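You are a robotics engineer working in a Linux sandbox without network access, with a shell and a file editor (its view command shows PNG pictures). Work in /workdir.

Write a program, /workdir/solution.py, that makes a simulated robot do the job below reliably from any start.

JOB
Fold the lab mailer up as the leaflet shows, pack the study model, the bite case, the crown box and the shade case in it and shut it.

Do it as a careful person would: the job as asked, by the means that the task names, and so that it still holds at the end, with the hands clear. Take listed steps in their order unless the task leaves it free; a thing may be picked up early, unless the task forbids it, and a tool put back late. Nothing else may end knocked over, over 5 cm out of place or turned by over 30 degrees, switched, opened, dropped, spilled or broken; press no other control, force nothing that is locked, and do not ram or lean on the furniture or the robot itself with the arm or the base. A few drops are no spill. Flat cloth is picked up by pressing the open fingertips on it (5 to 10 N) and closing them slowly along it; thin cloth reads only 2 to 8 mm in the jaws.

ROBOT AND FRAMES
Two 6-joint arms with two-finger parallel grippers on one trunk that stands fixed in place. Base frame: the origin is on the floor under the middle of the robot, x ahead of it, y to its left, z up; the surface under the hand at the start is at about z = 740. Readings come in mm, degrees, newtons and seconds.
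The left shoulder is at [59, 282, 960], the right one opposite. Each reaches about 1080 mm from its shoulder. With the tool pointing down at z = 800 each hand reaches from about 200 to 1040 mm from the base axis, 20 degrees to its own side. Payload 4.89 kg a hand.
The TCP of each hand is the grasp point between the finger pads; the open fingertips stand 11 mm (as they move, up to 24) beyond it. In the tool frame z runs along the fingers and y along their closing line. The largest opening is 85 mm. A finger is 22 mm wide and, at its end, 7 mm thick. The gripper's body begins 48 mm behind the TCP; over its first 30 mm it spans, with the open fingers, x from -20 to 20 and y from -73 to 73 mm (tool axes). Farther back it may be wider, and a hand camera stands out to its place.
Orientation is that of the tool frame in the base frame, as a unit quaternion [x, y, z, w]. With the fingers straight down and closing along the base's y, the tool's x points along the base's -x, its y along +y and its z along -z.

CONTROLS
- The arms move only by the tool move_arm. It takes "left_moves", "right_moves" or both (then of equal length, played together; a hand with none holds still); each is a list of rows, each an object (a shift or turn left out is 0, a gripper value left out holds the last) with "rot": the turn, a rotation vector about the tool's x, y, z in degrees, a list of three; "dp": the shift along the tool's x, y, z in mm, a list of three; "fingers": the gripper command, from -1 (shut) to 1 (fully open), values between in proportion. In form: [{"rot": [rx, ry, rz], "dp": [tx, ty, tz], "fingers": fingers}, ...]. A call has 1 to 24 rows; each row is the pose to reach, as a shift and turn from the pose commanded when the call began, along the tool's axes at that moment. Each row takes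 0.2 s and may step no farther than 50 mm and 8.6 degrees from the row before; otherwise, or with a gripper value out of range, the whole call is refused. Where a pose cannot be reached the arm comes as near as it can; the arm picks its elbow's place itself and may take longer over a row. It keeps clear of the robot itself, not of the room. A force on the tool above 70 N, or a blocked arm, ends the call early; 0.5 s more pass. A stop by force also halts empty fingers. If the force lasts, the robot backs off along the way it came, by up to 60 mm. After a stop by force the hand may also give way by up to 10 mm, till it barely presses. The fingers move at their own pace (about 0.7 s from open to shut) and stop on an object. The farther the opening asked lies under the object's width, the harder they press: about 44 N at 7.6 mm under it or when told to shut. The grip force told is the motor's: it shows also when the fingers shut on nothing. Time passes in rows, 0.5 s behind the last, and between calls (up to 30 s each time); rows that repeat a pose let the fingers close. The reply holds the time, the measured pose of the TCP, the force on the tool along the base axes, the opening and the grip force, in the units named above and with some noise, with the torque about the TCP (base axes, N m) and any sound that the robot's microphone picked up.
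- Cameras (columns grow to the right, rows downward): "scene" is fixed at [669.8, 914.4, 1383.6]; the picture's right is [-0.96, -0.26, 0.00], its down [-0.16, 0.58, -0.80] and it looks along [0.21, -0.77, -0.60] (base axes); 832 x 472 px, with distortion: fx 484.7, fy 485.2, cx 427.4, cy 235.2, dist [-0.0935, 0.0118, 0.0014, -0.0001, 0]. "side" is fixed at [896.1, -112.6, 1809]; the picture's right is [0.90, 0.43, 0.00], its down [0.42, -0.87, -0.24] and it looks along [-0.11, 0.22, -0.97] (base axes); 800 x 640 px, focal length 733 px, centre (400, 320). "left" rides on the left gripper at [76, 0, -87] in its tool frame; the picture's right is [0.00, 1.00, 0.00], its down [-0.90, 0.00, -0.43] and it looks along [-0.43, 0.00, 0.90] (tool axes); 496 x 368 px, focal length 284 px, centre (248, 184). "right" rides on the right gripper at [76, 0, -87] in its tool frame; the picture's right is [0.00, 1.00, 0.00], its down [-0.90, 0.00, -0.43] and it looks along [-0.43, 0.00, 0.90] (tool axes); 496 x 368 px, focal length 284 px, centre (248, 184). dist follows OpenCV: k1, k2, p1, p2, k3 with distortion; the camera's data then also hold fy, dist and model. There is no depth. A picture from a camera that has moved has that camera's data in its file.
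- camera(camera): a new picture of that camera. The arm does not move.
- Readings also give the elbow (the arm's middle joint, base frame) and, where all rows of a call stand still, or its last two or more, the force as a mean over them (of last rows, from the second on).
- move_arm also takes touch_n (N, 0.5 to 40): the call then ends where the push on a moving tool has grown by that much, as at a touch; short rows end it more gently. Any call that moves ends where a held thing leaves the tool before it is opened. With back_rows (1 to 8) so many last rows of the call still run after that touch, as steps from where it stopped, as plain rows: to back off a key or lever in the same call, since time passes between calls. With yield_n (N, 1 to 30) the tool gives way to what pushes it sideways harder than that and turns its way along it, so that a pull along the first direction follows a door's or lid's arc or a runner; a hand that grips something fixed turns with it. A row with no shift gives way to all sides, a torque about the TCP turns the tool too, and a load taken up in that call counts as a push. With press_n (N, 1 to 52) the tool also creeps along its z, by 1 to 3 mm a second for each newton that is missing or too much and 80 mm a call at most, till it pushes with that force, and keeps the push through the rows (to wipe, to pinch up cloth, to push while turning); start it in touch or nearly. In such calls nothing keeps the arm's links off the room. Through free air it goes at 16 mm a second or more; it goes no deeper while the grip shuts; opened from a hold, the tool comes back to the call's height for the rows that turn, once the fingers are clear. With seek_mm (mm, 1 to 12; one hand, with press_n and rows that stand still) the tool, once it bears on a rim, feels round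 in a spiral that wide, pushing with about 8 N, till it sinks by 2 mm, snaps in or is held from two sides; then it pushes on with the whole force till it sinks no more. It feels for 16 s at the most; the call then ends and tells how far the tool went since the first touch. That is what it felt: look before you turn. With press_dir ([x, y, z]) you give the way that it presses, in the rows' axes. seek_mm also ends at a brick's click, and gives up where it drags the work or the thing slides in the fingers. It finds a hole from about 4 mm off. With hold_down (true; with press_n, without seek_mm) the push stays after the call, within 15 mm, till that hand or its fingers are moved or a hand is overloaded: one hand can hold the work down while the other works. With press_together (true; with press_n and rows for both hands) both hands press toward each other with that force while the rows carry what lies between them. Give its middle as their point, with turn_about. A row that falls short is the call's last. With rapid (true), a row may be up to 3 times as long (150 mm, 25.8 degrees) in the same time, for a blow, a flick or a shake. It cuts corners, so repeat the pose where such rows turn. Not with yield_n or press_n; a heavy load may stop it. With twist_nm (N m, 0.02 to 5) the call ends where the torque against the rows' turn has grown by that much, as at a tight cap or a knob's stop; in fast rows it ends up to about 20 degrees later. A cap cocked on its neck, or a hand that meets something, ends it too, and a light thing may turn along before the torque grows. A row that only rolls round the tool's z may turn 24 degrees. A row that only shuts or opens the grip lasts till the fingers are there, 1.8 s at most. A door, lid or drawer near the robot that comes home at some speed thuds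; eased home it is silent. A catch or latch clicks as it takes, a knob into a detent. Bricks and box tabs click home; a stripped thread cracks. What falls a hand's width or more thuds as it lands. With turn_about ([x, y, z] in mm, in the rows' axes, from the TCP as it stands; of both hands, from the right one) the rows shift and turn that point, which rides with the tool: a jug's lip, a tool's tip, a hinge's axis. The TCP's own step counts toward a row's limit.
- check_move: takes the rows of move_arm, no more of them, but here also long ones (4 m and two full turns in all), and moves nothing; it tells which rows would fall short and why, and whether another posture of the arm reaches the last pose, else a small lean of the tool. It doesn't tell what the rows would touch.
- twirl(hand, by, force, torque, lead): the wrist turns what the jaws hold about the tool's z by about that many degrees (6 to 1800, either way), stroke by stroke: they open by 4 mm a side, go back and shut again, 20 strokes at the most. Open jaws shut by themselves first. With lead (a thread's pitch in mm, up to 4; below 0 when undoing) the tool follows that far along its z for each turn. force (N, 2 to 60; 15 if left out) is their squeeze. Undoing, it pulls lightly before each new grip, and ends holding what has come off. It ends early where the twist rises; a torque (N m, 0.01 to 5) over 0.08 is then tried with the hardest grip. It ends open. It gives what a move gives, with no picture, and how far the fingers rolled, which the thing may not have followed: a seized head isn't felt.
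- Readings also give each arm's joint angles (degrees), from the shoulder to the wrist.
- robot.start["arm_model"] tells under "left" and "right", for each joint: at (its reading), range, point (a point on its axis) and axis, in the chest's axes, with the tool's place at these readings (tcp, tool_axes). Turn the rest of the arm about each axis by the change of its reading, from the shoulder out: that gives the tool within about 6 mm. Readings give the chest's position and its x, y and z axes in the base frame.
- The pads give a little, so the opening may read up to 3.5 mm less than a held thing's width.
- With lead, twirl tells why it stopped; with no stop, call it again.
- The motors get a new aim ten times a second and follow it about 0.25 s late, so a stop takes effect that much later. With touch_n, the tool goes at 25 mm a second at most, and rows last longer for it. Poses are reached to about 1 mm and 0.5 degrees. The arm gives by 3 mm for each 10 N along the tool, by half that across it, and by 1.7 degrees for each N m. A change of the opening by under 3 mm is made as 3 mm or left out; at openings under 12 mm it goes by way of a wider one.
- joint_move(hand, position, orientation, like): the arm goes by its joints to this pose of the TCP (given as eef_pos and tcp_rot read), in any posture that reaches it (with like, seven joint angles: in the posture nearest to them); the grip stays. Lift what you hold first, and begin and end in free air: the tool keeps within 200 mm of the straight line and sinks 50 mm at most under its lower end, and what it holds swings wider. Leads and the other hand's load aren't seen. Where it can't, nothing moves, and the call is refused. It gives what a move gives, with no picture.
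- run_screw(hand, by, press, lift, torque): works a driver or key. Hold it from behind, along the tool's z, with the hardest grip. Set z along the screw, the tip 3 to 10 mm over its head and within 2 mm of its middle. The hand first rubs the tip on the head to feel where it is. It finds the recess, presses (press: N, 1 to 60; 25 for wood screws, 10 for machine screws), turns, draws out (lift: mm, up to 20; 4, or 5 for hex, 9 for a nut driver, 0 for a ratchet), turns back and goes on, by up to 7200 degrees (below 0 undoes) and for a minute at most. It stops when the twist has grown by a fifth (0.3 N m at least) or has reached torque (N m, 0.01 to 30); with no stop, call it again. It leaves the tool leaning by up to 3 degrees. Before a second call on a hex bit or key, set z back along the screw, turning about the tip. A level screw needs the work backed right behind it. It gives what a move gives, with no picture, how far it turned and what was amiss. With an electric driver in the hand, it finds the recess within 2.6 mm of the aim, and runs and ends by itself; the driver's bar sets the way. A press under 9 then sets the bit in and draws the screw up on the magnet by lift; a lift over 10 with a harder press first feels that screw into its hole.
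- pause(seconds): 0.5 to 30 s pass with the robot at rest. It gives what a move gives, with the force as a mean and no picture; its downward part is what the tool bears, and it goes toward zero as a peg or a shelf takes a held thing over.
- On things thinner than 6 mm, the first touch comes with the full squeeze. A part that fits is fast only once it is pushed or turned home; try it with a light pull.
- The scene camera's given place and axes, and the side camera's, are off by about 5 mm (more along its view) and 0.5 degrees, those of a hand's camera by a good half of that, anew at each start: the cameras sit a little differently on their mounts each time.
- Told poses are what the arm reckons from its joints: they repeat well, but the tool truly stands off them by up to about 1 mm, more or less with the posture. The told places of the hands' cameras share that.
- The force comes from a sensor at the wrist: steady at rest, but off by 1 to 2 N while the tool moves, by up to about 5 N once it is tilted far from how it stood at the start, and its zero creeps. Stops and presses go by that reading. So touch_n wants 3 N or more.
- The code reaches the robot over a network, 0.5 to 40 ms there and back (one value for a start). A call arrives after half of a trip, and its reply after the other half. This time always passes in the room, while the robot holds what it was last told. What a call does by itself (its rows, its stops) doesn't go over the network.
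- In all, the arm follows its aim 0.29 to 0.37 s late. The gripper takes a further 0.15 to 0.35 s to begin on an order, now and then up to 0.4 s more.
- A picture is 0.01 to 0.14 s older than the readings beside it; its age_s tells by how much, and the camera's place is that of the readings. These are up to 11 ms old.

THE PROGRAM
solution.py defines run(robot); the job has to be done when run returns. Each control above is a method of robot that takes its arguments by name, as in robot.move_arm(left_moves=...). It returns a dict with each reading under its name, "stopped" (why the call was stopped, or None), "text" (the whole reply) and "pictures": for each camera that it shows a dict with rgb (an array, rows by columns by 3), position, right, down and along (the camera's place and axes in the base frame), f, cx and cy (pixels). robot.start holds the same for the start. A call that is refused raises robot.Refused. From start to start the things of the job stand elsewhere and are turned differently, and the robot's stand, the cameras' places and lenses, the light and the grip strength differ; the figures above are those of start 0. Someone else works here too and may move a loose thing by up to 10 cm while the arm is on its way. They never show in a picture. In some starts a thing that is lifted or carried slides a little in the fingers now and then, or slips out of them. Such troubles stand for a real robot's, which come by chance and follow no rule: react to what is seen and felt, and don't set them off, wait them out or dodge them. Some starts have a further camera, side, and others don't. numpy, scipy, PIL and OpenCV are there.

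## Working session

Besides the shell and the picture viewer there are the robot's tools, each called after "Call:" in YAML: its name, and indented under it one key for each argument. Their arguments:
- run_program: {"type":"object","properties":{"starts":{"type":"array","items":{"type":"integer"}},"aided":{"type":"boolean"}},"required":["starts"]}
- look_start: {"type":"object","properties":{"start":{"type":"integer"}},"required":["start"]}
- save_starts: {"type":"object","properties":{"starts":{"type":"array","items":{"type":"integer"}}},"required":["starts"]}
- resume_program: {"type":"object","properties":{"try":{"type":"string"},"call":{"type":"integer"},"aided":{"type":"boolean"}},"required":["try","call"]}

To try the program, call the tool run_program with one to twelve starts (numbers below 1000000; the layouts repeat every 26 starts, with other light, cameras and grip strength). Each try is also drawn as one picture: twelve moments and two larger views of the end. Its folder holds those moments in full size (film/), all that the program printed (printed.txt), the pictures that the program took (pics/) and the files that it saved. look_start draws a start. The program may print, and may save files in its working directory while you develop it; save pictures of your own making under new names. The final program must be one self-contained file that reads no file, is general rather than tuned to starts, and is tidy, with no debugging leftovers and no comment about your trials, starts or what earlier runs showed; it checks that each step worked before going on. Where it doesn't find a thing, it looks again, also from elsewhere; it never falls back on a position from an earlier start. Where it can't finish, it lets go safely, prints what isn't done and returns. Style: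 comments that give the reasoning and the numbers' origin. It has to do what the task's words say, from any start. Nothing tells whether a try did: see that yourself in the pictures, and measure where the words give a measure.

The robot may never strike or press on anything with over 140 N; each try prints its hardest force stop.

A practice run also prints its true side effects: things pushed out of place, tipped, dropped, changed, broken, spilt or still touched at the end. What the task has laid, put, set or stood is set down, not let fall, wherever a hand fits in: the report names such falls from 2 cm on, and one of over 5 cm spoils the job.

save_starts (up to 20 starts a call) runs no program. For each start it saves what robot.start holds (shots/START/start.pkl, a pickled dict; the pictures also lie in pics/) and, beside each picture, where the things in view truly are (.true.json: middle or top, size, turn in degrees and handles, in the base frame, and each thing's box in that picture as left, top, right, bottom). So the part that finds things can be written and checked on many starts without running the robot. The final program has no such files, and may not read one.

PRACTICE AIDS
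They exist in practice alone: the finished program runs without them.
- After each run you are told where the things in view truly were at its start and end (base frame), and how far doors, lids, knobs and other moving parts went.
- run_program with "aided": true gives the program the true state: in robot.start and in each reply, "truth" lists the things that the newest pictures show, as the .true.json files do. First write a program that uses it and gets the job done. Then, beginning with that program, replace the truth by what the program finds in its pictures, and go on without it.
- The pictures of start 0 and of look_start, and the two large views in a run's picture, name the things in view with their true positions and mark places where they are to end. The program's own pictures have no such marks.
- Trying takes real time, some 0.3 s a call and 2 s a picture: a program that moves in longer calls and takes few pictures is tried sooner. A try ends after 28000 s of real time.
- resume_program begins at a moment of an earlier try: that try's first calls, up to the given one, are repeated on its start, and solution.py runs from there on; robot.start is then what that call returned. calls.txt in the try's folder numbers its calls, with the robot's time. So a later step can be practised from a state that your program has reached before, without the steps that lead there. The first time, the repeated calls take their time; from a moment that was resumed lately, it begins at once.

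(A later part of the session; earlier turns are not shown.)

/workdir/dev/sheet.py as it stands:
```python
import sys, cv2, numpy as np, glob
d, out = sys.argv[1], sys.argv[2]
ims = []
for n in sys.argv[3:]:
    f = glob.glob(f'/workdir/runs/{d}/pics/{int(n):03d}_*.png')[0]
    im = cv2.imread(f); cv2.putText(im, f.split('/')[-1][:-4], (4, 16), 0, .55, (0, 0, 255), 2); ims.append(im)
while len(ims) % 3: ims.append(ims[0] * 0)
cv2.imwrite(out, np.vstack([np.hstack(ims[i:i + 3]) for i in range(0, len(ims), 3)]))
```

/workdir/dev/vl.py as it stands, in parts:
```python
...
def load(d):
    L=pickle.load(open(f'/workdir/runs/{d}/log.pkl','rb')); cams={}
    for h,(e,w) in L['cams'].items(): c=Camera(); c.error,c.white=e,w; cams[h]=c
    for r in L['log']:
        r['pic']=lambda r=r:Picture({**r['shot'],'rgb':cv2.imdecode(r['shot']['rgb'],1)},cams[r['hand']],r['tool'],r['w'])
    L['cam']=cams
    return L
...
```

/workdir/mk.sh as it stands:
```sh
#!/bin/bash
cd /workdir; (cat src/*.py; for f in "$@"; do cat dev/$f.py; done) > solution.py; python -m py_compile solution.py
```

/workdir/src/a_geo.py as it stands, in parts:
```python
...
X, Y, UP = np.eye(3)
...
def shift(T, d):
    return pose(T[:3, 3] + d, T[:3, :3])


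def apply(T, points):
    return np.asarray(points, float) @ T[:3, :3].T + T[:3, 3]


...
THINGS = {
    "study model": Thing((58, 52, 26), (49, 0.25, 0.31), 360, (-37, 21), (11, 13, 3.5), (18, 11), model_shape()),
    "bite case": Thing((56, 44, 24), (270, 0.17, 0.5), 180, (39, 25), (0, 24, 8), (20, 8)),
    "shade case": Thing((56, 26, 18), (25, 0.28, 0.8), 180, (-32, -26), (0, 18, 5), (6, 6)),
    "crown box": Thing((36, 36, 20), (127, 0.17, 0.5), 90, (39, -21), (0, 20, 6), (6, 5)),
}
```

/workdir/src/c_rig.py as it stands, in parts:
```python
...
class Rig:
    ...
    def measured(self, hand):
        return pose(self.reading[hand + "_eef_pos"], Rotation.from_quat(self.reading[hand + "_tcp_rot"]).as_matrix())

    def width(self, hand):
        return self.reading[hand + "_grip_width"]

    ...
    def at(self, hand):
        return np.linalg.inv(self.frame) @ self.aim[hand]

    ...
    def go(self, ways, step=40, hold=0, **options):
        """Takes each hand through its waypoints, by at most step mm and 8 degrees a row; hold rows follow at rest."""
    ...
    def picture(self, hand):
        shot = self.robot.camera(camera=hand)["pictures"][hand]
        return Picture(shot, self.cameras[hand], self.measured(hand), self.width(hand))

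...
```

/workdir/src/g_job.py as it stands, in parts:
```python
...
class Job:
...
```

View /tmp/s159.png

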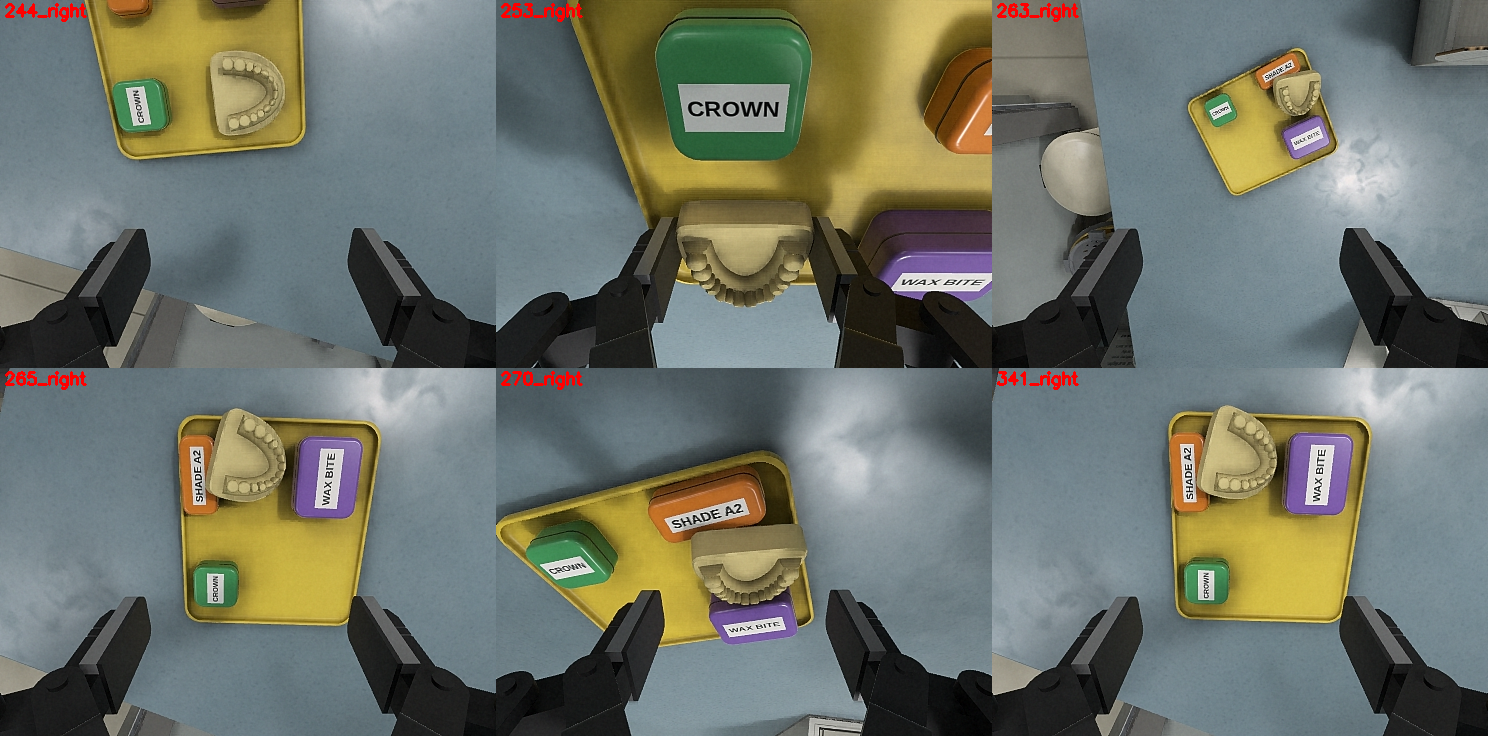

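View /tmp/s158.png

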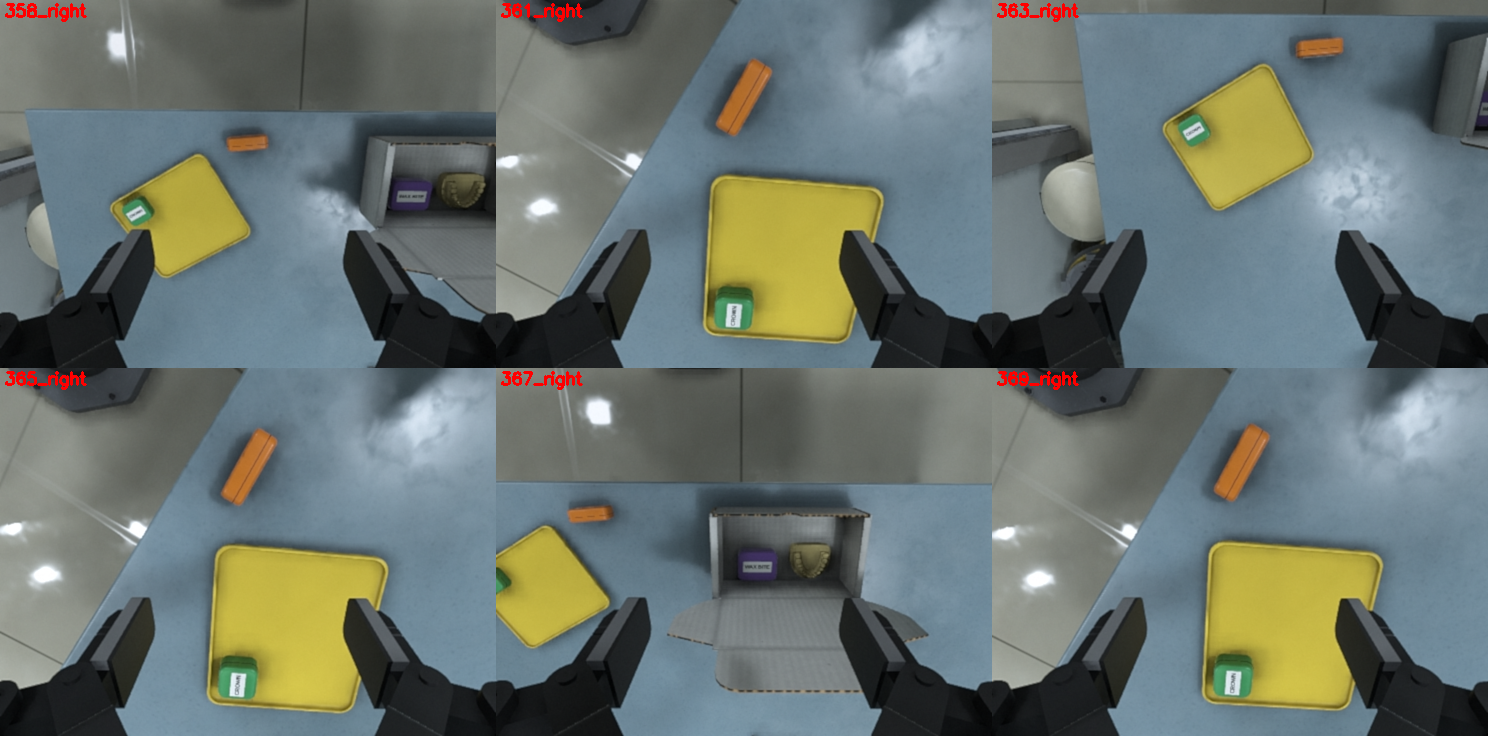

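```bash
cd /workdir && cat runs/047_start121/printed.txt runs/048_start143/printed.txt; grep -n "left the tool" -B3 -A12 runs/047_start121/trace.txt | grep -E "^\S+\*" | tail -12 | cut -c1-200; for d in 048_start143 054_start146; do ls runs/$d/pics | grep png | tail -45 | tr '\n' ' ' | sed 's/.png//g; s/_right/R/g; s/_left/L/g'; echo; done
```

```text
Looking again: the shade case may have been moved.
Looking again: the arm stopped in row 16 (right hand): the held thing left the tool; the commanded pose is now the measured one.
The mailer is folded, packed and shut.
Looking again: the arm stopped in row 2 (right hand): the held thing left the tool; the commanded pose is now the measured one.
The mailer is folded, packed and shut.
149:* [163] roll_side:1053 ['stopped in row 5 (left hand): the held thing left the tool; the commanded pose is now the measured one']
154-* [167] roll_side:1060 ['heard: click, click']
176:* [189] roll_side:1053 ['stopped in row 5 (right hand): the held thing left the tool; the commanded pose is now the measured one']
181-* [193] roll_side:1060 ['heard: click, click']
285:* [307] carry_thing:1241 ['stopped in row 16 (right hand): the held thing left the tool; the commanded pose is now the measured one']
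291-* [312] survey x1 q=0.82 [661.5 175.6 -89.9] err  
294-* [315] find x1 shade case [639.7 -14.3 108.6] 744.0 box [189.9 -22. ] err 
297-* [319] confirm drag_box q=0.84
197L 198R 222L 226L 227R 237L 241R 243R 247R 251R 259R 262R 264R 268R 272R 276R 287R 290R 293R 296R 300R 304R 307R 319R 322R 325R 327R 331R 335R 339R 350R 353R 356R 359R 363R 367R 370R 382R 385R 388L 389R 409L 412L 413R 434L 
198L 199R 224L 227L 228R 239L 242R 244R 248R 253R 256R 267R 271R 274R 276R 280R 284R 292R 295R 297R 301R 305R 309R 320R 323R 326R 328R 333R 337R 340R 352R 355R 358R 360R 364R 368R 371R 383R 386R 389L 390R 411L 414L 415R 436L 
```

```bash
cd /workdir && python dev/sheet.py 048_start143 /tmp/s1.png 251 262 264; python dev/sheet.py 054_start146 /tmp/s2.png 284 295 297; python -c "
import cv2,numpy as np
cv2.imwrite('/tmp/s3.png',np.vstack([cv2.imread('/tmp/s1.png'),cv2.imread('/tmp/s2.png')]))"; cat dev/vl.py; cat dev/r1.py; cat dev/r4.py; grep -n "^def \|^class \|    def " dev/replica.py; cat dev/t8.py | head -60
```

```text
# offline harness for the logs of dev/dbg.py
import glob,pickle,sys,time
for f in sorted(glob.glob('/workdir/src/*.py')): exec(compile(open(f).read(),f,'exec'))
np.set_printoptions(precision=1,suppress=True,linewidth=200)
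def load(d):
    L=pickle.load(open(f'/workdir/runs/{d}/log.pkl','rb')); cams={}
    for h,(e,w) in L['cams'].items(): c=Camera(); c.error,c.white=e,w; cams[h]=c
    for r in L['log']:
        r['pic']=lambda r=r:Picture({**r['shot'],'rgb':cv2.imdecode(r['shot']['rgb'],1)},cams[r['hand']],r['tool'],r['w'])
    L['cam']=cams
    return L
def tbox(r):
    t=r['truth']; m=t['lab mailer']
    return dict(FLAT,x=m['centre'][0],y=m['centre'][1],yaw=m['yaw'],**{n:t['lab mailer '+n]['now'] for n in PANELS if 'lab mailer '+n in t})
def tthing(r,n):
    m=r['truth'][n]; return dict(name=n,x=m['centre'][0],y=m['centre'][1],z=m['centre'][2]-THINGS[n].size[2]/2,yaw=m['yaw'],swell=0,box=r['box'])
def draw(p,View=None,state=None,k=2,radius=1.5,text=''):
    im=cv2.resize(np.clip(p.rgb*215,0,255).astype('u1')[...,::-1].copy(),None,fx=k,fy=k,interpolation=cv2.INTER_CUBIC)
    for st in (state if isinstance(state,list) else [state] if state else []):
        v=View(p,st); px,off,cl=find_rims(v,st,radius)
        for q,c in zip(px,cl): cv2.circle(im,tuple(((q+.5)*k-.5).round().astype(int)),1,(0,255,0) if c>.5 else (0,0,255),-1)
    cv2.putText(im,text,(4,16),0,0.55,(0,255,255),1)
    return im
def save(ims,cols=2):
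    ims=list(ims)
    while len(ims)%cols: ims.append(np.zeros_like(ims[0]))
    cv2.imwrite('/workdir/v/a.png',np.vstack([np.hstack(ims[k:k+cols]) for k in range(0,len(ims),cols)]))
def models():
    for d,i,tag,shot,tool,w,cam,t,box in pickle.load(open('/tmp/sm.pkl','rb')):
        c=Camera(); c.error,c.white=cam
        yield f'{d}:{i}{tag[0]}',Picture({**shot,'rgb':cv2.imdecode(shot['rgb'],1)},c,tool,w),t,box

def restore(robot, path, n):
    d = pickle.load(open(f'/workdir/runs/{path}/log.pkl', 'rb'))
    job = Job(Spy(robot)); job.edge, job.tray = d['edge'], d['tray']
    for h, (e, w) in d['cams'].items(): job.rig.cameras[h].error[:] = e; job.rig.cameras[h].white = w
    job.box = [l for l in d['log'] if l['n'] <= n][-1]['box']
    job.rig.frame = lying(place_of(job.box))
    return job

def run(robot):
    job = Job(Spy(robot)); rig = job.rig
    job.edge, job.tray = clean_calib('048_start140', rig.cameras)
    job.box = {**MADE, 'x': 668, 'y': 175, 'yaw': -88.4, 'lid': 91, 'tuck flap': 88}
    job.survey({'lid': 87, 'tuck flap': 0})
    job.shut(); job.clear()
    note('* end', tline())
7:def rect(x0,x1,y0,y1): return [(x0,y0),(x1,y0),(x1,y1),(x0,y1)]
8:def panels():
26:def prism(yz,xr): return [(x,y,z) for y,z in yz for x in xr]
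27:def bar(a,b,r,xr):
29:def build(B,edge,items):
31:    def geom(name,v,o=(0,0,0),extra=''):
36:    def body(n):
69:def wq(w):  # link angle for an opening
71:def segdist(a,b,c,d):
74:def capsules(h,q):
78:class Refused(Exception): pass
79:class Sim:
81:    def __init__(s,B,edge=590,items={},fat=0.96,start=S):
90:    def place(s,h,T,w,q=None):
96:    def preset(s,**ang):
101:    def aim(s,h,T):
103:    def crease(s):
114:    def frame(s,n): b=s.d.body(n); return pose(b.xpos*1000,b.xmat.reshape(3,3))
115:    def local(s,n,p): return (np.linalg.inv(s.frame('base'))@s.frame(n)@np.r_[np.array(p)-[*PAN[n][1],0],1])[:3]
116:    def forces(s):
126:    def tick(s):
130:    def wait(s,t):
132:    def note(s,k,v,lim):
134:    def reach(s,h,T):
140:    def clear(s):
149:    def move_arm(s,left_moves=None,right_moves=None,touch_n=None,press_n=None,press_dir=None,hold_down=False,**kw):
180:    def pause(s,seconds): s.wait(seconds); return s.reply()
181:    def camera(s,camera): s.n+=1; r=s.reply(); r['pictures']={camera:None}; return r
182:    def reply(s,stop=None):
193:    def report(s,tag,view=None):
202:    def shot(s,tag,az=-60,el=25,dist=520,at=(0,20,60),W=400,H=320):
214:    def film(s,cols=4,out='/workdir/v/sim.png'):
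# final code on the replica, vision replaced by truth
import sys,glob,traceback; sys.path.insert(0,'/workdir/dev')
import replica
for f in sorted(glob.glob('/workdir/src/*.py')): exec(compile(open(f).read(),f,'exec'))
np.set_printoptions(precision=1,suppress=True,linewidth=200)
e=int(sys.argv[1]); P0=[float(v) for v in sys.argv[2:5]] if len(sys.argv)>4 else [e+35,260,-90]
its={'study model':([789,-324,753],[58,52,26],-22),'bite case':([868,-357,752],[56,44,24],-22),'crown box':([816,-250,750],[36,36,20],-22),'shade case':([896,-287,749],[56,26,18],-22)}
sim=replica.Sim(lying(P0),e,items=its); sim.shot=lambda *a,**k:0
_m=sim.move_arm
def mv(**k):
    n=len(sim.latched); r=_m(**k)
    if len(sim.latched)>n: r['text']='heard: click, click'
    return r
sim.move_arm=mv
def tr(): return {t['name']:t for t in sim.reply()['truth']}
def tbox():
    t=tr(); m=t['lab mailer']; return dict(FLAT,x=m['centre'][0],y=m['centre'][1],yaw=m['yaw'],**{n:t['lab mailer '+n]['now'] for n in PANELS if n!='base'})
Rig.picture=lambda s,h:None
search_card=lambda *a:tbox(); fit=lambda V,p,s,*a,**k:s; score=lambda *a:1; learn_white=lambda *a:0
find_edge=lambda p:e; find_tray=lambda p:np.array([842,-305,-22,85,75.])
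has_slid=lambda *a:False
def measure_mailer(*a): sim.report('survey'); return tbox()
def search_thing(p,n,z,*k):
    m=tr()[n]; return 1,dict(name=n,x=m['centre'][0],y=m['centre'][1],z=z,yaw=m['yaw'],swell=0)
_w=Rig.wait; Rig.wait=lambda s,t:_w(s,min(t,6))
run(sim); sim.report('end')
```

View /tmp/s3.png

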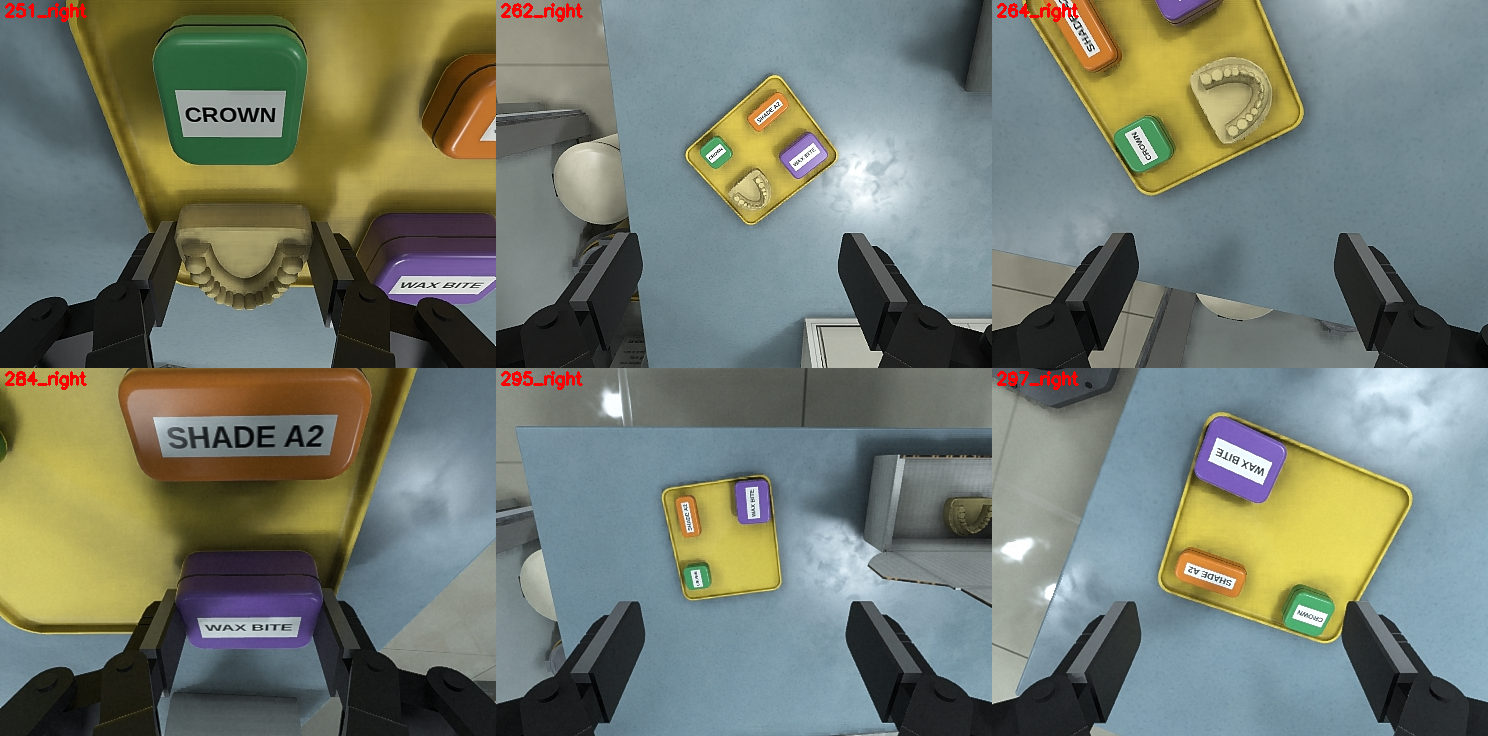

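```bash
cd /workdir && grep -n camera runs/055_start159/calls.txt | tail -26 | tr '\n' ';'; echo; grep -n camera runs/055_start158/calls.txt | tail -40 | head -14| tr '\n' ';'; echo; sed -n 205,225p runs/055_start159/calls.txt | tr '\n' ';'; python - <<'E'
import pickle
L=pickle.load(open('/workdir/runs/053_start140/log.pkl','rb')) if False else None
import json,glob
f=glob.glob('/workdir/shots/*/pics/*scene.true.json')[0]
j=json.load(open(f)); j=j.get('things',j) if isinstance(j,dict) else j
print([t for t in j if t['name'] in('study model','yellow job tray')])
E
```

```text
201:201 424.0 s camera;204:204 428.7 s camera;206:206 431.9 s camera;210:210 438.8 s camera;214:214 443.5 s camera;221:221 452.8 s camera;224:224 457.5 s camera;226:226 460.5 s camera;230:230 466.7 s camera;235:235 473.0 s camera;238:238 477.2 s camera;240:240 480.1 s camera;250:250 495.8 s camera;253:253 499.9 s camera;255:255 502.8 s camera;259:259 509.1 s camera;264:264 515.4 s camera;267:267 519.5 s camera;269:269 522.5 s camera;279:279 538.0 s camera;282:282 542.2 s camera;284:284 545.2 s camera;288:288 551.8 s camera;293:293 558.2 s camera;296:296 562.4 s camera;298:298 565.3 s camera;
271:271 553.4 s camera;274:274 557.8 s camera;277:277 562.0 s camera;279:279 564.9 s camera;283:283 571.2 s camera;287:287 576.4 s camera;294:294 587.3 s camera;297:297 591.2 s camera;300:300 596.4 s camera;301:301 596.5 s camera;311:311 612.9 s camera;314:314 616.7 s camera;316:316 619.3 s camera;318:318 622.1 s camera;
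205 431.8 s move_arm;206 431.9 s camera;207 433.3 s move_arm;208 435.7 s move_arm;209 438.8 s move_arm;210 438.8 s camera;211 439.7 s move_arm;212 441.6 s move_arm;213 443.5 s move_arm;214 443.5 s camera;215 444.8 s move_arm;216 446.7 s move_arm;217 448.0 s move_arm;218 449.1 s move_arm;219 450.5 s move_arm;220 452.8 s move_arm;221 452.8 s camera;222 455.0 s move_arm;223 457.5 s move_arm;224 457.5 s camera;225 460.4 s move_arm;[{'name': 'study model', 'centre': [845.0, -141.0, 759.0], 'size': [58.0, 52.0, 26.0], 'yaw': 115.0, 'tilt': 0, 'foot_top_z': [746.0, 772.0], 'box': [261, 348, 301, 386]}]
```

```bash
cd /workdir && cat > dev/r6.py <<'E'

def run(robot):
    job = Job(Spy(robot)); rig = job.rig
    print(robot.start['text'][:900])
    rig.picture('right')
    print({n: TRUTH.get(n) for n in THINGS})
E
./mk.sh dbg r6
```

```text
(no output)
```

Call:
resume_program:
  try: "055_start159"
  call: 216
  aided: true

```text
start 159: the program ran to its end; ended at 447 s after 1 calls; force stops 0; side effects: study model was let fall 3 cm into its place; picture: runs/056_start159/film.png
truly, at the start (base frame, mm): lab mailer middle [766.0, 207.0, 741.0], turned -100.0 degrees; study model middle [845.0, -140.0, 759.0], turned 115.0 degrees; lab mailer inside top [770.0, 206.0, 743.0], turned -100.0 degrees; bite case middle [810.0, -62.0, 758.0], turned 115.0 degrees; crown box middle [774.0, -175.0, 756.0], turned 115.0 degrees; shade case middle [741.0, -93.0, 755.0], turned 115.0 degrees; lab mailer left front ear middle [702.0, 339.0, 741.0], turned to -0.0 degrees (shut 90.0, open 0.0); lab mailer front wall middle [680.0, 221.0, 741.0], turned to 0.0 degrees (shut 90.0, open 0.0); lab mailer left outer wall middle [788.0, 334.0, 741.0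], turned to -0.0 degrees (shut 90.0, open 0.0); lab mailer left wall top middle [794.0, 367.0, 741.0], turned to 0.0 degrees (shut 90.0, open 0.0); lab mailer left inner wall middle [799.0, 400.0, 741.0], turned to 0.0 degrees (shut 90.0, open 0.0); lab mailer right front ear middle [661.0, 103.0, 741.0], turned to -0.0 degrees (shut 90.0, open 0.0); lab mailer left back ear middle [871.0, 310.0, 741.0], turned to 0.0 degrees (shut 90.0, open 0.0); lab mailer back wall middle [852.0, 192.0, 741.0], turned to -0.0 degrees (shut 90.0, open 0.0); lab mailer right outer wall middle [744.0, 79.0, 741.0], turned to -0.0 degrees (shut 90.0, open 0.0); lab mailer right wall top middle [738.0, 46.0, 741.0], turned to 0.0 degrees (shut 90.0, open 0.0)
truly, at the end (base frame, mm): lab mailer middle [662.0, 175.0, 741.0], turned -90.0 degrees; study model middle [757.0, -75.0, 768.0], turned 100.0 degrees; lab mailer inside top [666.0, 175.0, 743.0], turned -90.0 degrees; bite case middle [810.0, -62.0, 758.0], turned 115.0 degrees; crown box middle [774.0, -175.0, 756.0], turned 115.0 degrees; shade case middle [727.0, -101.0, 755.0], turned 117.0 degrees; lab mailer right wall top middle [663.0, 80.0, 803.0], turned to 89.7 degrees (shut 90.0, open 0.0); lab mailer right outer wall middle [663.0, 77.0, 772.0], turned to 89.5 degrees (shut 90.0, open 0.0); lab mailer right lid wing middle [720.0, 66.0, 858.0], turned to 0.0 degrees (shut 90.0, open 0.0); lab mailer right back ear middle [694.0, 80.0, 771.0], turned to 89.5 degrees (shut 90.0, open 0.0); lab mailer right inner wall middle [663.0, 84.0, 773.0], turned to 89.6 degrees (shut 90.0, open 0.0); lab mailer right front ear middle [631.0, 80.0, 771.0], turned to 89.5 degrees (shut 90.0, open 0.0); yellow job tray middle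 [798.0, -116.0, 745.0], turned 115.0 degrees; lab mailer back wall middle [719.0, 176.0, 772.0], turned to 89.4 degrees (shut 90.0, open 0.0); lab mailer lid middle [719.0, 176.0, 857.0], turned to 0.8 degrees (shut 90.0, open 0.0); lab mailer front wall middle [605.0, 175.0, 772.0], turned to 89.5 degrees (shut 90.0, open 0.0)
truly, parts that move: lab mailer left front ear turns from 90 (shut) to 0 (open) degrees: -0 at the start, -10.5 to 160.1 on the way, 89.5 at the end; lab mailer front wall turns from 90 (shut) to 0 (open) degrees: 0 at the start, -1.2 to 139.9 on the way, 89.5 at the end; lab mailer left outer wall turns from 90 (shut) to 0 (open) degrees: -0 at the start, -0 to 91 on the way, 89.5 at the end; lab mailer left wall top turns from 90 (shut) to 0 (open) degrees: 0 at the start, 0 to 93.9 on the way, 88.7 at the end; lab mailer left inner wall turns from 90 (shut) to 0 (open) degrees: 0 at the start, 0 to 109.7 on the way, 90.6 at the end; lab mailer right front ear turns from 90 (shut) to 0 (open) degrees: -0 at the start, -10.5 to 160.1 on the way, 89.5 at the end; lab mailer left back ear turns from 90 (shut) to 0 (open) degrees: 0 at the start, -13.9 to 162.3 on the way, 89.5 at the end; lab mailer back wall turns from 90 (shut) to 0 (open) degrees: -0 at the start, -0.3 to 141.6 on the way, 89.4 at the end
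time: 446.7
left_eef_pos: [572.0, 409.3, 993.2]
left_tcp_rot: [0.002, 0.996, -0.087, 0.001]
left_force: [-0.7, 0.4, 0.2]
left_moment: [-0.06, -0.11, -0.01]
left_grip_width: 85.1
left_grasp_force: 0.0
left_joint angles: [-18.7, 4.2, 0.0, 107.8, 108.9, 80.5, -19.1]
left_elbow: [91.9, 422.9, 1384.0]
right_eef_pos: [669.8, -47.1, 811.8]
right_tcp_rot: [-0.057, 0.986, 0.007, 0.159]
right_force: [0.9, -0.7, -0.4]
right_moment: [0.11, 0.11, 0.01]
right_grip_width: 53.1
right_grasp_force: 0.0
right_joint angles: [22.4, 38.5, 0.0, 97.4, 153.5, 95.1, 15.0]
right_elbow: [302.0, -312.8, 1293.2]
right joints allow a turn about the tool's z of: [160.0, -190.0]
chest position: [0.2, -0.0, 960.1]
chest axes: [[1.0, 0.0, -0.0002], [0.0, 1.0, 0.0001], [0.0002, -0.0001, 1.0]]
stopped in row 7 (right hand): the held thing left the tool; the commanded pose is now the measured one
{'study model': {'name': 'study model', 'centre': [757.0, -75.0, 768.0], 'size': [58.0, 52.0, 26.0], 'yaw': 100.0, 'tilt': 22, 'foot_top_z': [743.0, 792.0]}, 'bite case': {'name': 'bite case', 'centre': [810.0, -62.0, 758.0], 'size': [56.0, 44.0, 24.0], 'yaw': 115.0, 'tilt': 0, 'foot_top_z': [746.0, 770.0]}, 'shade case': {'name': 'shade case', 'centre': [727.0, -101.0, 755.0], 'size': [56.0, 26.0, 18.0], 'yaw': 117.0, 'tilt': 0, 'foot_top_z': [746.0, 764.0]}, 'crown box': {'name': 'crown box', 'centre': [774.0, -175.0, 756.0], 'size': [36.0, 36.0, 20.0], 'yaw': 115.0, 'tilt': 0, 'foot_top_z': [746.0, 766.0]}}
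```

```bash
cd /workdir && cat > dev/r6.py <<'E'

def run(robot):
    job = Job(Spy(robot)); rig = job.rig
    def show():
        rig.picture('right'); m = TRUTH['study model']
        print(rig.reading['time'], apply(np.linalg.inv(rig.measured('right')), m['centre']), m['tilt'], rig.width('right'), rig.reading['right_grasp_force'], rig.reading['right_force'], rig.reading['stopped'])
    show()
    rig.go({'right': shift(rig.at('right'), 40 * UP)}, step=15); show()
    for k in range(8):
        rig.go({'right': shift(rig.at('right'), [-24, 14, 1])}, step=30); show()
E
./mk.sh dbg r6
```

```text
(no output)
```

Call:
resume_program:
  try: "055_start159"
  call: 214
  aided: true

```text
start 159: the program ran to its end; ended at 453 s after 19 calls; force stops 0; side effects: study model was let fall 4 cm into its place; picture: runs/057_start159/film.png
truly, at the start (base frame, mm): lab mailer middle [766.0, 207.0, 741.0], turned -100.0 degrees; study model middle [845.0, -140.0, 759.0], turned 115.0 degrees; lab mailer inside top [770.0, 206.0, 743.0], turned -100.0 degrees; bite case middle [810.0, -62.0, 758.0], turned 115.0 degrees; crown box middle [774.0, -175.0, 756.0], turned 115.0 degrees; shade case middle [741.0, -93.0, 755.0], turned 115.0 degrees; lab mailer left front ear middle [702.0, 339.0, 741.0], turned to -0.0 degrees (shut 90.0, open 0.0); lab mailer front wall middle [680.0, 221.0, 741.0], turned to 0.0 degrees (shut 90.0, open 0.0); lab mailer left outer wall middle [788.0, 334.0, 741.0], turned to -0.0 degrees (shut 90.0, open 0.0); lab mailer left wall top middle [794.0, 367.0, 741.0], turned to 0.0 degrees (shut 90.0, open 0.0); lab mailer left inner wall middle [799.0, 400.0, 741.0], turned to 0.0 degrees (shut 90.0, open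 0.0); lab mailer right front ear middle [661.0, 103.0, 741.0], turned to -0.0 degrees (shut 90.0, open 0.0); lab mailer left back ear middle [871.0, 310.0, 741.0], turned to 0.0 degrees (shut 90.0, open 0.0); lab mailer back wall middle [852.0, 192.0, 741.0], turned to -0.0 degrees (shut 90.0, open 0.0); lab mailer right outer wall middle [744.0, 79.0, 741.0], turned to -0.0 degrees (shut 90.0, open 0.0); lab mailer right wall top middle [738.0, 46.0, 741.0], turned to 0.0 degrees (shut 90.0, open 0.0)
truly, at the end (base frame, mm): lab mailer middle [662.0, 175.0, 741.0], turned -90.0 degrees; study model middle [768.0, -91.0, 759.0], turned 122.0 degrees; lab mailer inside top [666.0, 175.0, 743.0], turned -90.0 degrees; bite case middle [812.0, -60.0, 758.0], turned 117.0 degrees; crown box middle [774.0, -175.0, 756.0], turned 115.0 degrees; shade case middle [722.0, -92.0, 755.0], turned 114.0 degrees; lab mailer right wall top middle [663.0, 80.0, 803.0], turned to 89.7 degrees (shut 90.0, open 0.0); lab mailer right outer wall middle [663.0, 77.0, 772.0], turned to 89.5 degrees (shut 90.0, open 0.0); lab mailer right front ear middle [631.0, 80.0, 771.0], turned to 89.5 degrees (shut 90.0, open 0.0); lab mailer right inner wall middle [663.0, 84.0, 773.0], turned to 89.6 degrees (shut 90.0, open 0.0); lab mailer right lid wing middle [720.0, 66.0, 858.0], turned to 0.0 degrees (shut 90.0, open 0.0); lab mailer right back ear middle [694.0, 80.0, 771.0], turned to 89.5 degrees (shut 90.0, open 0.0); yellow job tray middle [798.0, -116.0, 745.0], turned 115.0 degrees; lab mailer front wall middle [605.0, 175.0, 772.0], turned to 89.5 degrees (shut 90.0, open 0.0); lab mailer lid middle [719.0, 176.0, 857.0], turned to 0.8 degrees (shut 90.0, open 0.0); lab mailer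 back wall middle [719.0, 176.0, 772.0], turned to 89.4 degrees (shut 90.0, open 0.0)
truly, parts that move: lab mailer left front ear turns from 90 (shut) to 0 (open) degrees: -0 at the start, -10.5 to 160.1 on the way, 89.5 at the end; lab mailer front wall turns from 90 (shut) to 0 (open) degrees: 0 at the start, -1.2 to 139.9 on the way, 89.5 at the end; lab mailer left outer wall turns from 90 (shut) to 0 (open) degrees: -0 at the start, -0 to 91 on the way, 89.5 at the end; lab mailer left wall top turns from 90 (shut) to 0 (open) degrees: 0 at the start, 0 to 93.9 on the way, 88.7 at the end; lab mailer left inner wall turns from 90 (shut) to 0 (open) degrees: 0 at the start, 0 to 109.7 on the way, 90.6 at the end; lab mailer right front ear turns from 90 (shut) to 0 (open) degrees: -0 at the start, -10.5 to 160.1 on the way, 89.5 at the end; lab mailer left back ear turns from 90 (shut) to 0 (open) degrees: 0 at the start, -13.9 to 162.3 on the way, 89.5 at the end; lab mailer back wall turns from 90 (shut) to 0 (open) degrees: -0 at the start, -0.3 to 141.6 on the way, 89.4 at the end
443.5 [-11.5   0.1  16.4] 0 57.9 17.4 [0.1, -0.1, 0.3] None
444.8 [-10.9  -0.2  16.6] 0 57.9 17.5 [0.3, -0.4, -1.1] None
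445.8 [-11.4  -0.3  15.8] 0 57.9 17.5 [0.3, -0.2, -0.7] None
446.7 [-11.3  -0.6  16.4] 0 57.9 17.8 [0.4, -0.6, -0.5] None
448.0 [ 3.9  8.4 56.7] 0 53.1 0.1 [0.3, -0.7, 0.0] stopped in row 1 (right hand): the held thing left the tool; the commanded pose is now the measured one
449.0 [-11.1 -14.5  62.6] 0 53.1 0.1 [0.0, -0.2, 0.1] None
449.9 [-26.  -37.   68.2] 0 53.1 0.0 [0.1, -0.4, -0.3] None
450.8 [-40.8 -59.8  74.6] 0 53.1 0.1 [0.0, -0.2, -0.3] None
451.7 [-55.1 -82.2  80.4] 0 53.1 0.0 [0.0, -0.3, 0.0] None
452.6 [ -70.6 -105.    86.4] 0 53.1 0.1 [0.4, 0.0, -0.1] None
```

```bash
cd /workdir
sed -n 26,70p dev/replica.py; cat dev/sub.py; sed -n 140,148p dev/replica.py
```

```text
def prism(yz,xr): return [(x,y,z) for y,z in yz for x in xr]
def bar(a,b,r,xr):
    return prism([(p[0]+r*np.cos(t),p[1]+r*np.sin(t)) for p in(a,b) for t in np.arange(8)*np.pi/4],xr)
def build(B,edge,items):
    meshes=[]
    def geom(name,v,o=(0,0,0),extra=''):
        v=(np.array(v,float)-o)/1000; k=len(meshes)
        meshes.append(f'<mesh name="m{k}" vertex="{" ".join("%.6f"%x for x in v.ravel())}"/>')
        return f'<geom name="{name}" type="mesh" mesh="m{k}" {extra}/>'
    f=lambda v:' '.join('%.6f'%(x/1000) for x in v)
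    def body(n):
        par,piv,ax,poly,L=PAN[n]; o=np.array([*piv,0.])
        s=geom(n,[(x,y,z) for x,y in poly for z in(-TH,TH)],o,'density="165" friction="0.45" priority="1"')
        s+=''.join(body(c) for c in PAN if PAN[c][0]==n)
        if par is None:
            q=Rot.from_matrix(B[:3,:3]).as_quat()
            return f'<body name="{n}" pos="{f(B[:3,3]+[0,0,TH])}" quat="{q[3]} {q[0]} {q[1]} {q[2]}"><joint type="free" armature="1e-5"/>{s}</body>'
        return f'<body name="{n}" pos="{f(o-[*PAN[par][1],0])}"><joint name="{n}" axis="{ax[0]} {ax[1]} 0" stiffness="1" damping="{L*3e-5}" armature="3e-5" range="-170 178"/>{s}</body>'
    hands='';eq='';act=''
    for i,h in enumerate(('left','right')):
        ct=f'contype="{2<<i}" conaffinity="{1+(4>>i)}" mass="0.02"'
        s=geom(h+' palm',prism([(18,-48),(-18,-48),(40,-80),(-40,-80),(38,-92),(-38,-92)],(-20,20)),extra=ct)
        s+=f'<geom name="{h} wrist" type="cylinder" size="0.038 0.09" pos="0 0 -0.18" {ct}/><geom name="{h} housing" type="box" size="0.011 0.019 0.02" pos="-0.045 0 -0.094" {ct}/>'
        s+=f'<geom name="{h} camera" type="box" size="0.014 0.014 0.014" pos="0.081 0 -0.097" euler="0 -25 0" {ct}/><geom name="{h} stalk" type="capsule" size="0.005" fromto="0.035 0 -0.12 0.07 0 -0.103" {ct}/>'
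        for sg in(1,-1):
            m=lambda v:[(x,sg*y,z) for x,y,z in v]; n=f'{h} {"+-"[sg<0]}'
            o1=np.array([0,sg*13.2,-77.5]); o2=np.array([0,sg*7.4,-20.3]); o3=np.array([0,sg*30.6,-83.5]); o4=np.array([0,sg*55.5,-63.8])
            J=lambda k:f'<joint name="{n}{k}" axis="{-sg} 0 0" armature="0.002" damping="0.1" {"range=%s0 90%s solreflimit=%s0.003 1%s solimplimit=%s0.99 0.999 0.001%s"%(("\x22",)*6) if k=="a" else ""}/>'
            s+=f'<body pos="{f(o1)}" gravcomp="1">{J("a")}'+geom(n+'link',m(bar((13.2,-77.5),(7.4,-20.3),6,(-17,17))),o1,ct)+f'<body pos="{f(o2-o1)}" gravcomp="1">{J("b")}'
            s+=geom(n+'pad',m(prism([(0,24),(4.4,24),(5,-13),(0,-13)],(-11,11))),o2,ct)+geom(n+'backing',m(prism([(4,23.5),(10,17.5),(12,15.5),(12.5,-17),(4,-17)],(-7.5,7.5))),o2,ct)
            s+=geom(n+'knuckle',m(bar((7.4,-20.3),(25,-26),6,(-10,10))),o2,ct)+'</body></body>'
            s+=f'<body pos="{f(o3)}" gravcomp="1">{J("c")}'+geom(n+'driver',m(bar((30.6,-83.5),(55.5,-63.8),6,(-8,8))),o3,ct)+f'<body pos="{f(o4-o3)}" gravcomp="1">{J("d")}'+geom(n+'coupler',m(bar((55.5,-63.8),(25,-26),6,(-11,11))),o4,ct)+'</body></body>'
            for k,c in(('a',1),('b',-1),('c',1),('d',0)):
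                if n+k!=h+' +a': eq+=f'<joint joint1="{n}{k}" joint2="{h} +a" polycoef="0 {c} 0 0 0" solref="0.003 1" solimp="0.99 0.999 0.001"/>'
        hands+=f'<body name="{h} aim" mocap="true"/><body name="{h}" gravcomp="1"><joint name="{h}" type="free"/><inertial pos="0 0 0" mass="1" diaginertia="0.01 0.01 0.01"/>{s}</body>'
        eq+=f'<weld body1="{h} aim" body2="{h}" solref="-2000 -130" solimp="0.5 0.5 0.001" torquescale="1.5"/>'
        act+=f'<position name="{h}" joint="{h} +a" kp="90" kv="1.5" forcerange="-5 5"/>'
    its=''
    for n,(c,sz,yaw) in items.items():
        its+=f'<body name="{n}" pos="{f(c)}" euler="0 0 {yaw}"><freejoint/><geom name="{n}" type="box" size="{f(np.array(sz)/2)}" mass="0.03"/></body>'
    b=body('base')
    return f'''<mujoco><option timestep="0.001" integrator="implicitfast" cone="elliptic" impratio="20" noslip_iterations="4"/><default><geom solref="0.003 1" solimp="0.95 0.99 0.001"/></default>
<worldbody><geom name="table" type="box" size="0.4 0.7 0.015" pos="{edge/1000+0.4} 0.25 0.725"/><geom name="TRAY ZONE" type="box" size="0.2 0.15 0.017" pos="{edge/1000+0.23} {-0.14 if not items else -5} 0.757"/>{b}{its}{hands}</worldbody><asset>{"".join(meshes)}</asset><equality>{eq}</equality><actuator>{act}</actuator></mujoco>'''
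def wq(w):  # link angle for an opening
    a0=np.arctan2(-5.8,57.2); return np.arcsin((w/2-5.8)/57.5)-a0
def sub(p,*pairs):
    s=open(p).read()
    for a,b in pairs:
        assert s.count(a)==1,(p,a,s.count(a))
        s=s.replace(a,b)
    open(p,'w').write(s)
    def clear(s):
        C={h:capsules(h,s.q[h]) for h in s.q}
        for k,(a,b,r) in C['left'].items():
            for l,(c,d,t) in C['right'].items(): s.note(f'L {k}/R {l}',segdist(a,b,c,d)-r-t,12)
        for h in C:
            for k,(a,b,r) in C[h].items():
                if k!='hand': s.note(f'{h} {k}/table',min(np.hypot(max(0,p[2]-740),max(0,s.edge-p[0])) for p in(a,b))-r,12)
            for k in('w3','w2','w1'): s.note(f'{h} {k}/pedestal',min(np.hypot(p[0],p[1]) for p in C[h][k][:2])-222,15)
            for k in('hand','cam'): s.note(f'{h} {k}/own forearm',segdist(*C[h][k][:2],*C[h]['fore'][:2])-C[h][k][2]-48,8)
```

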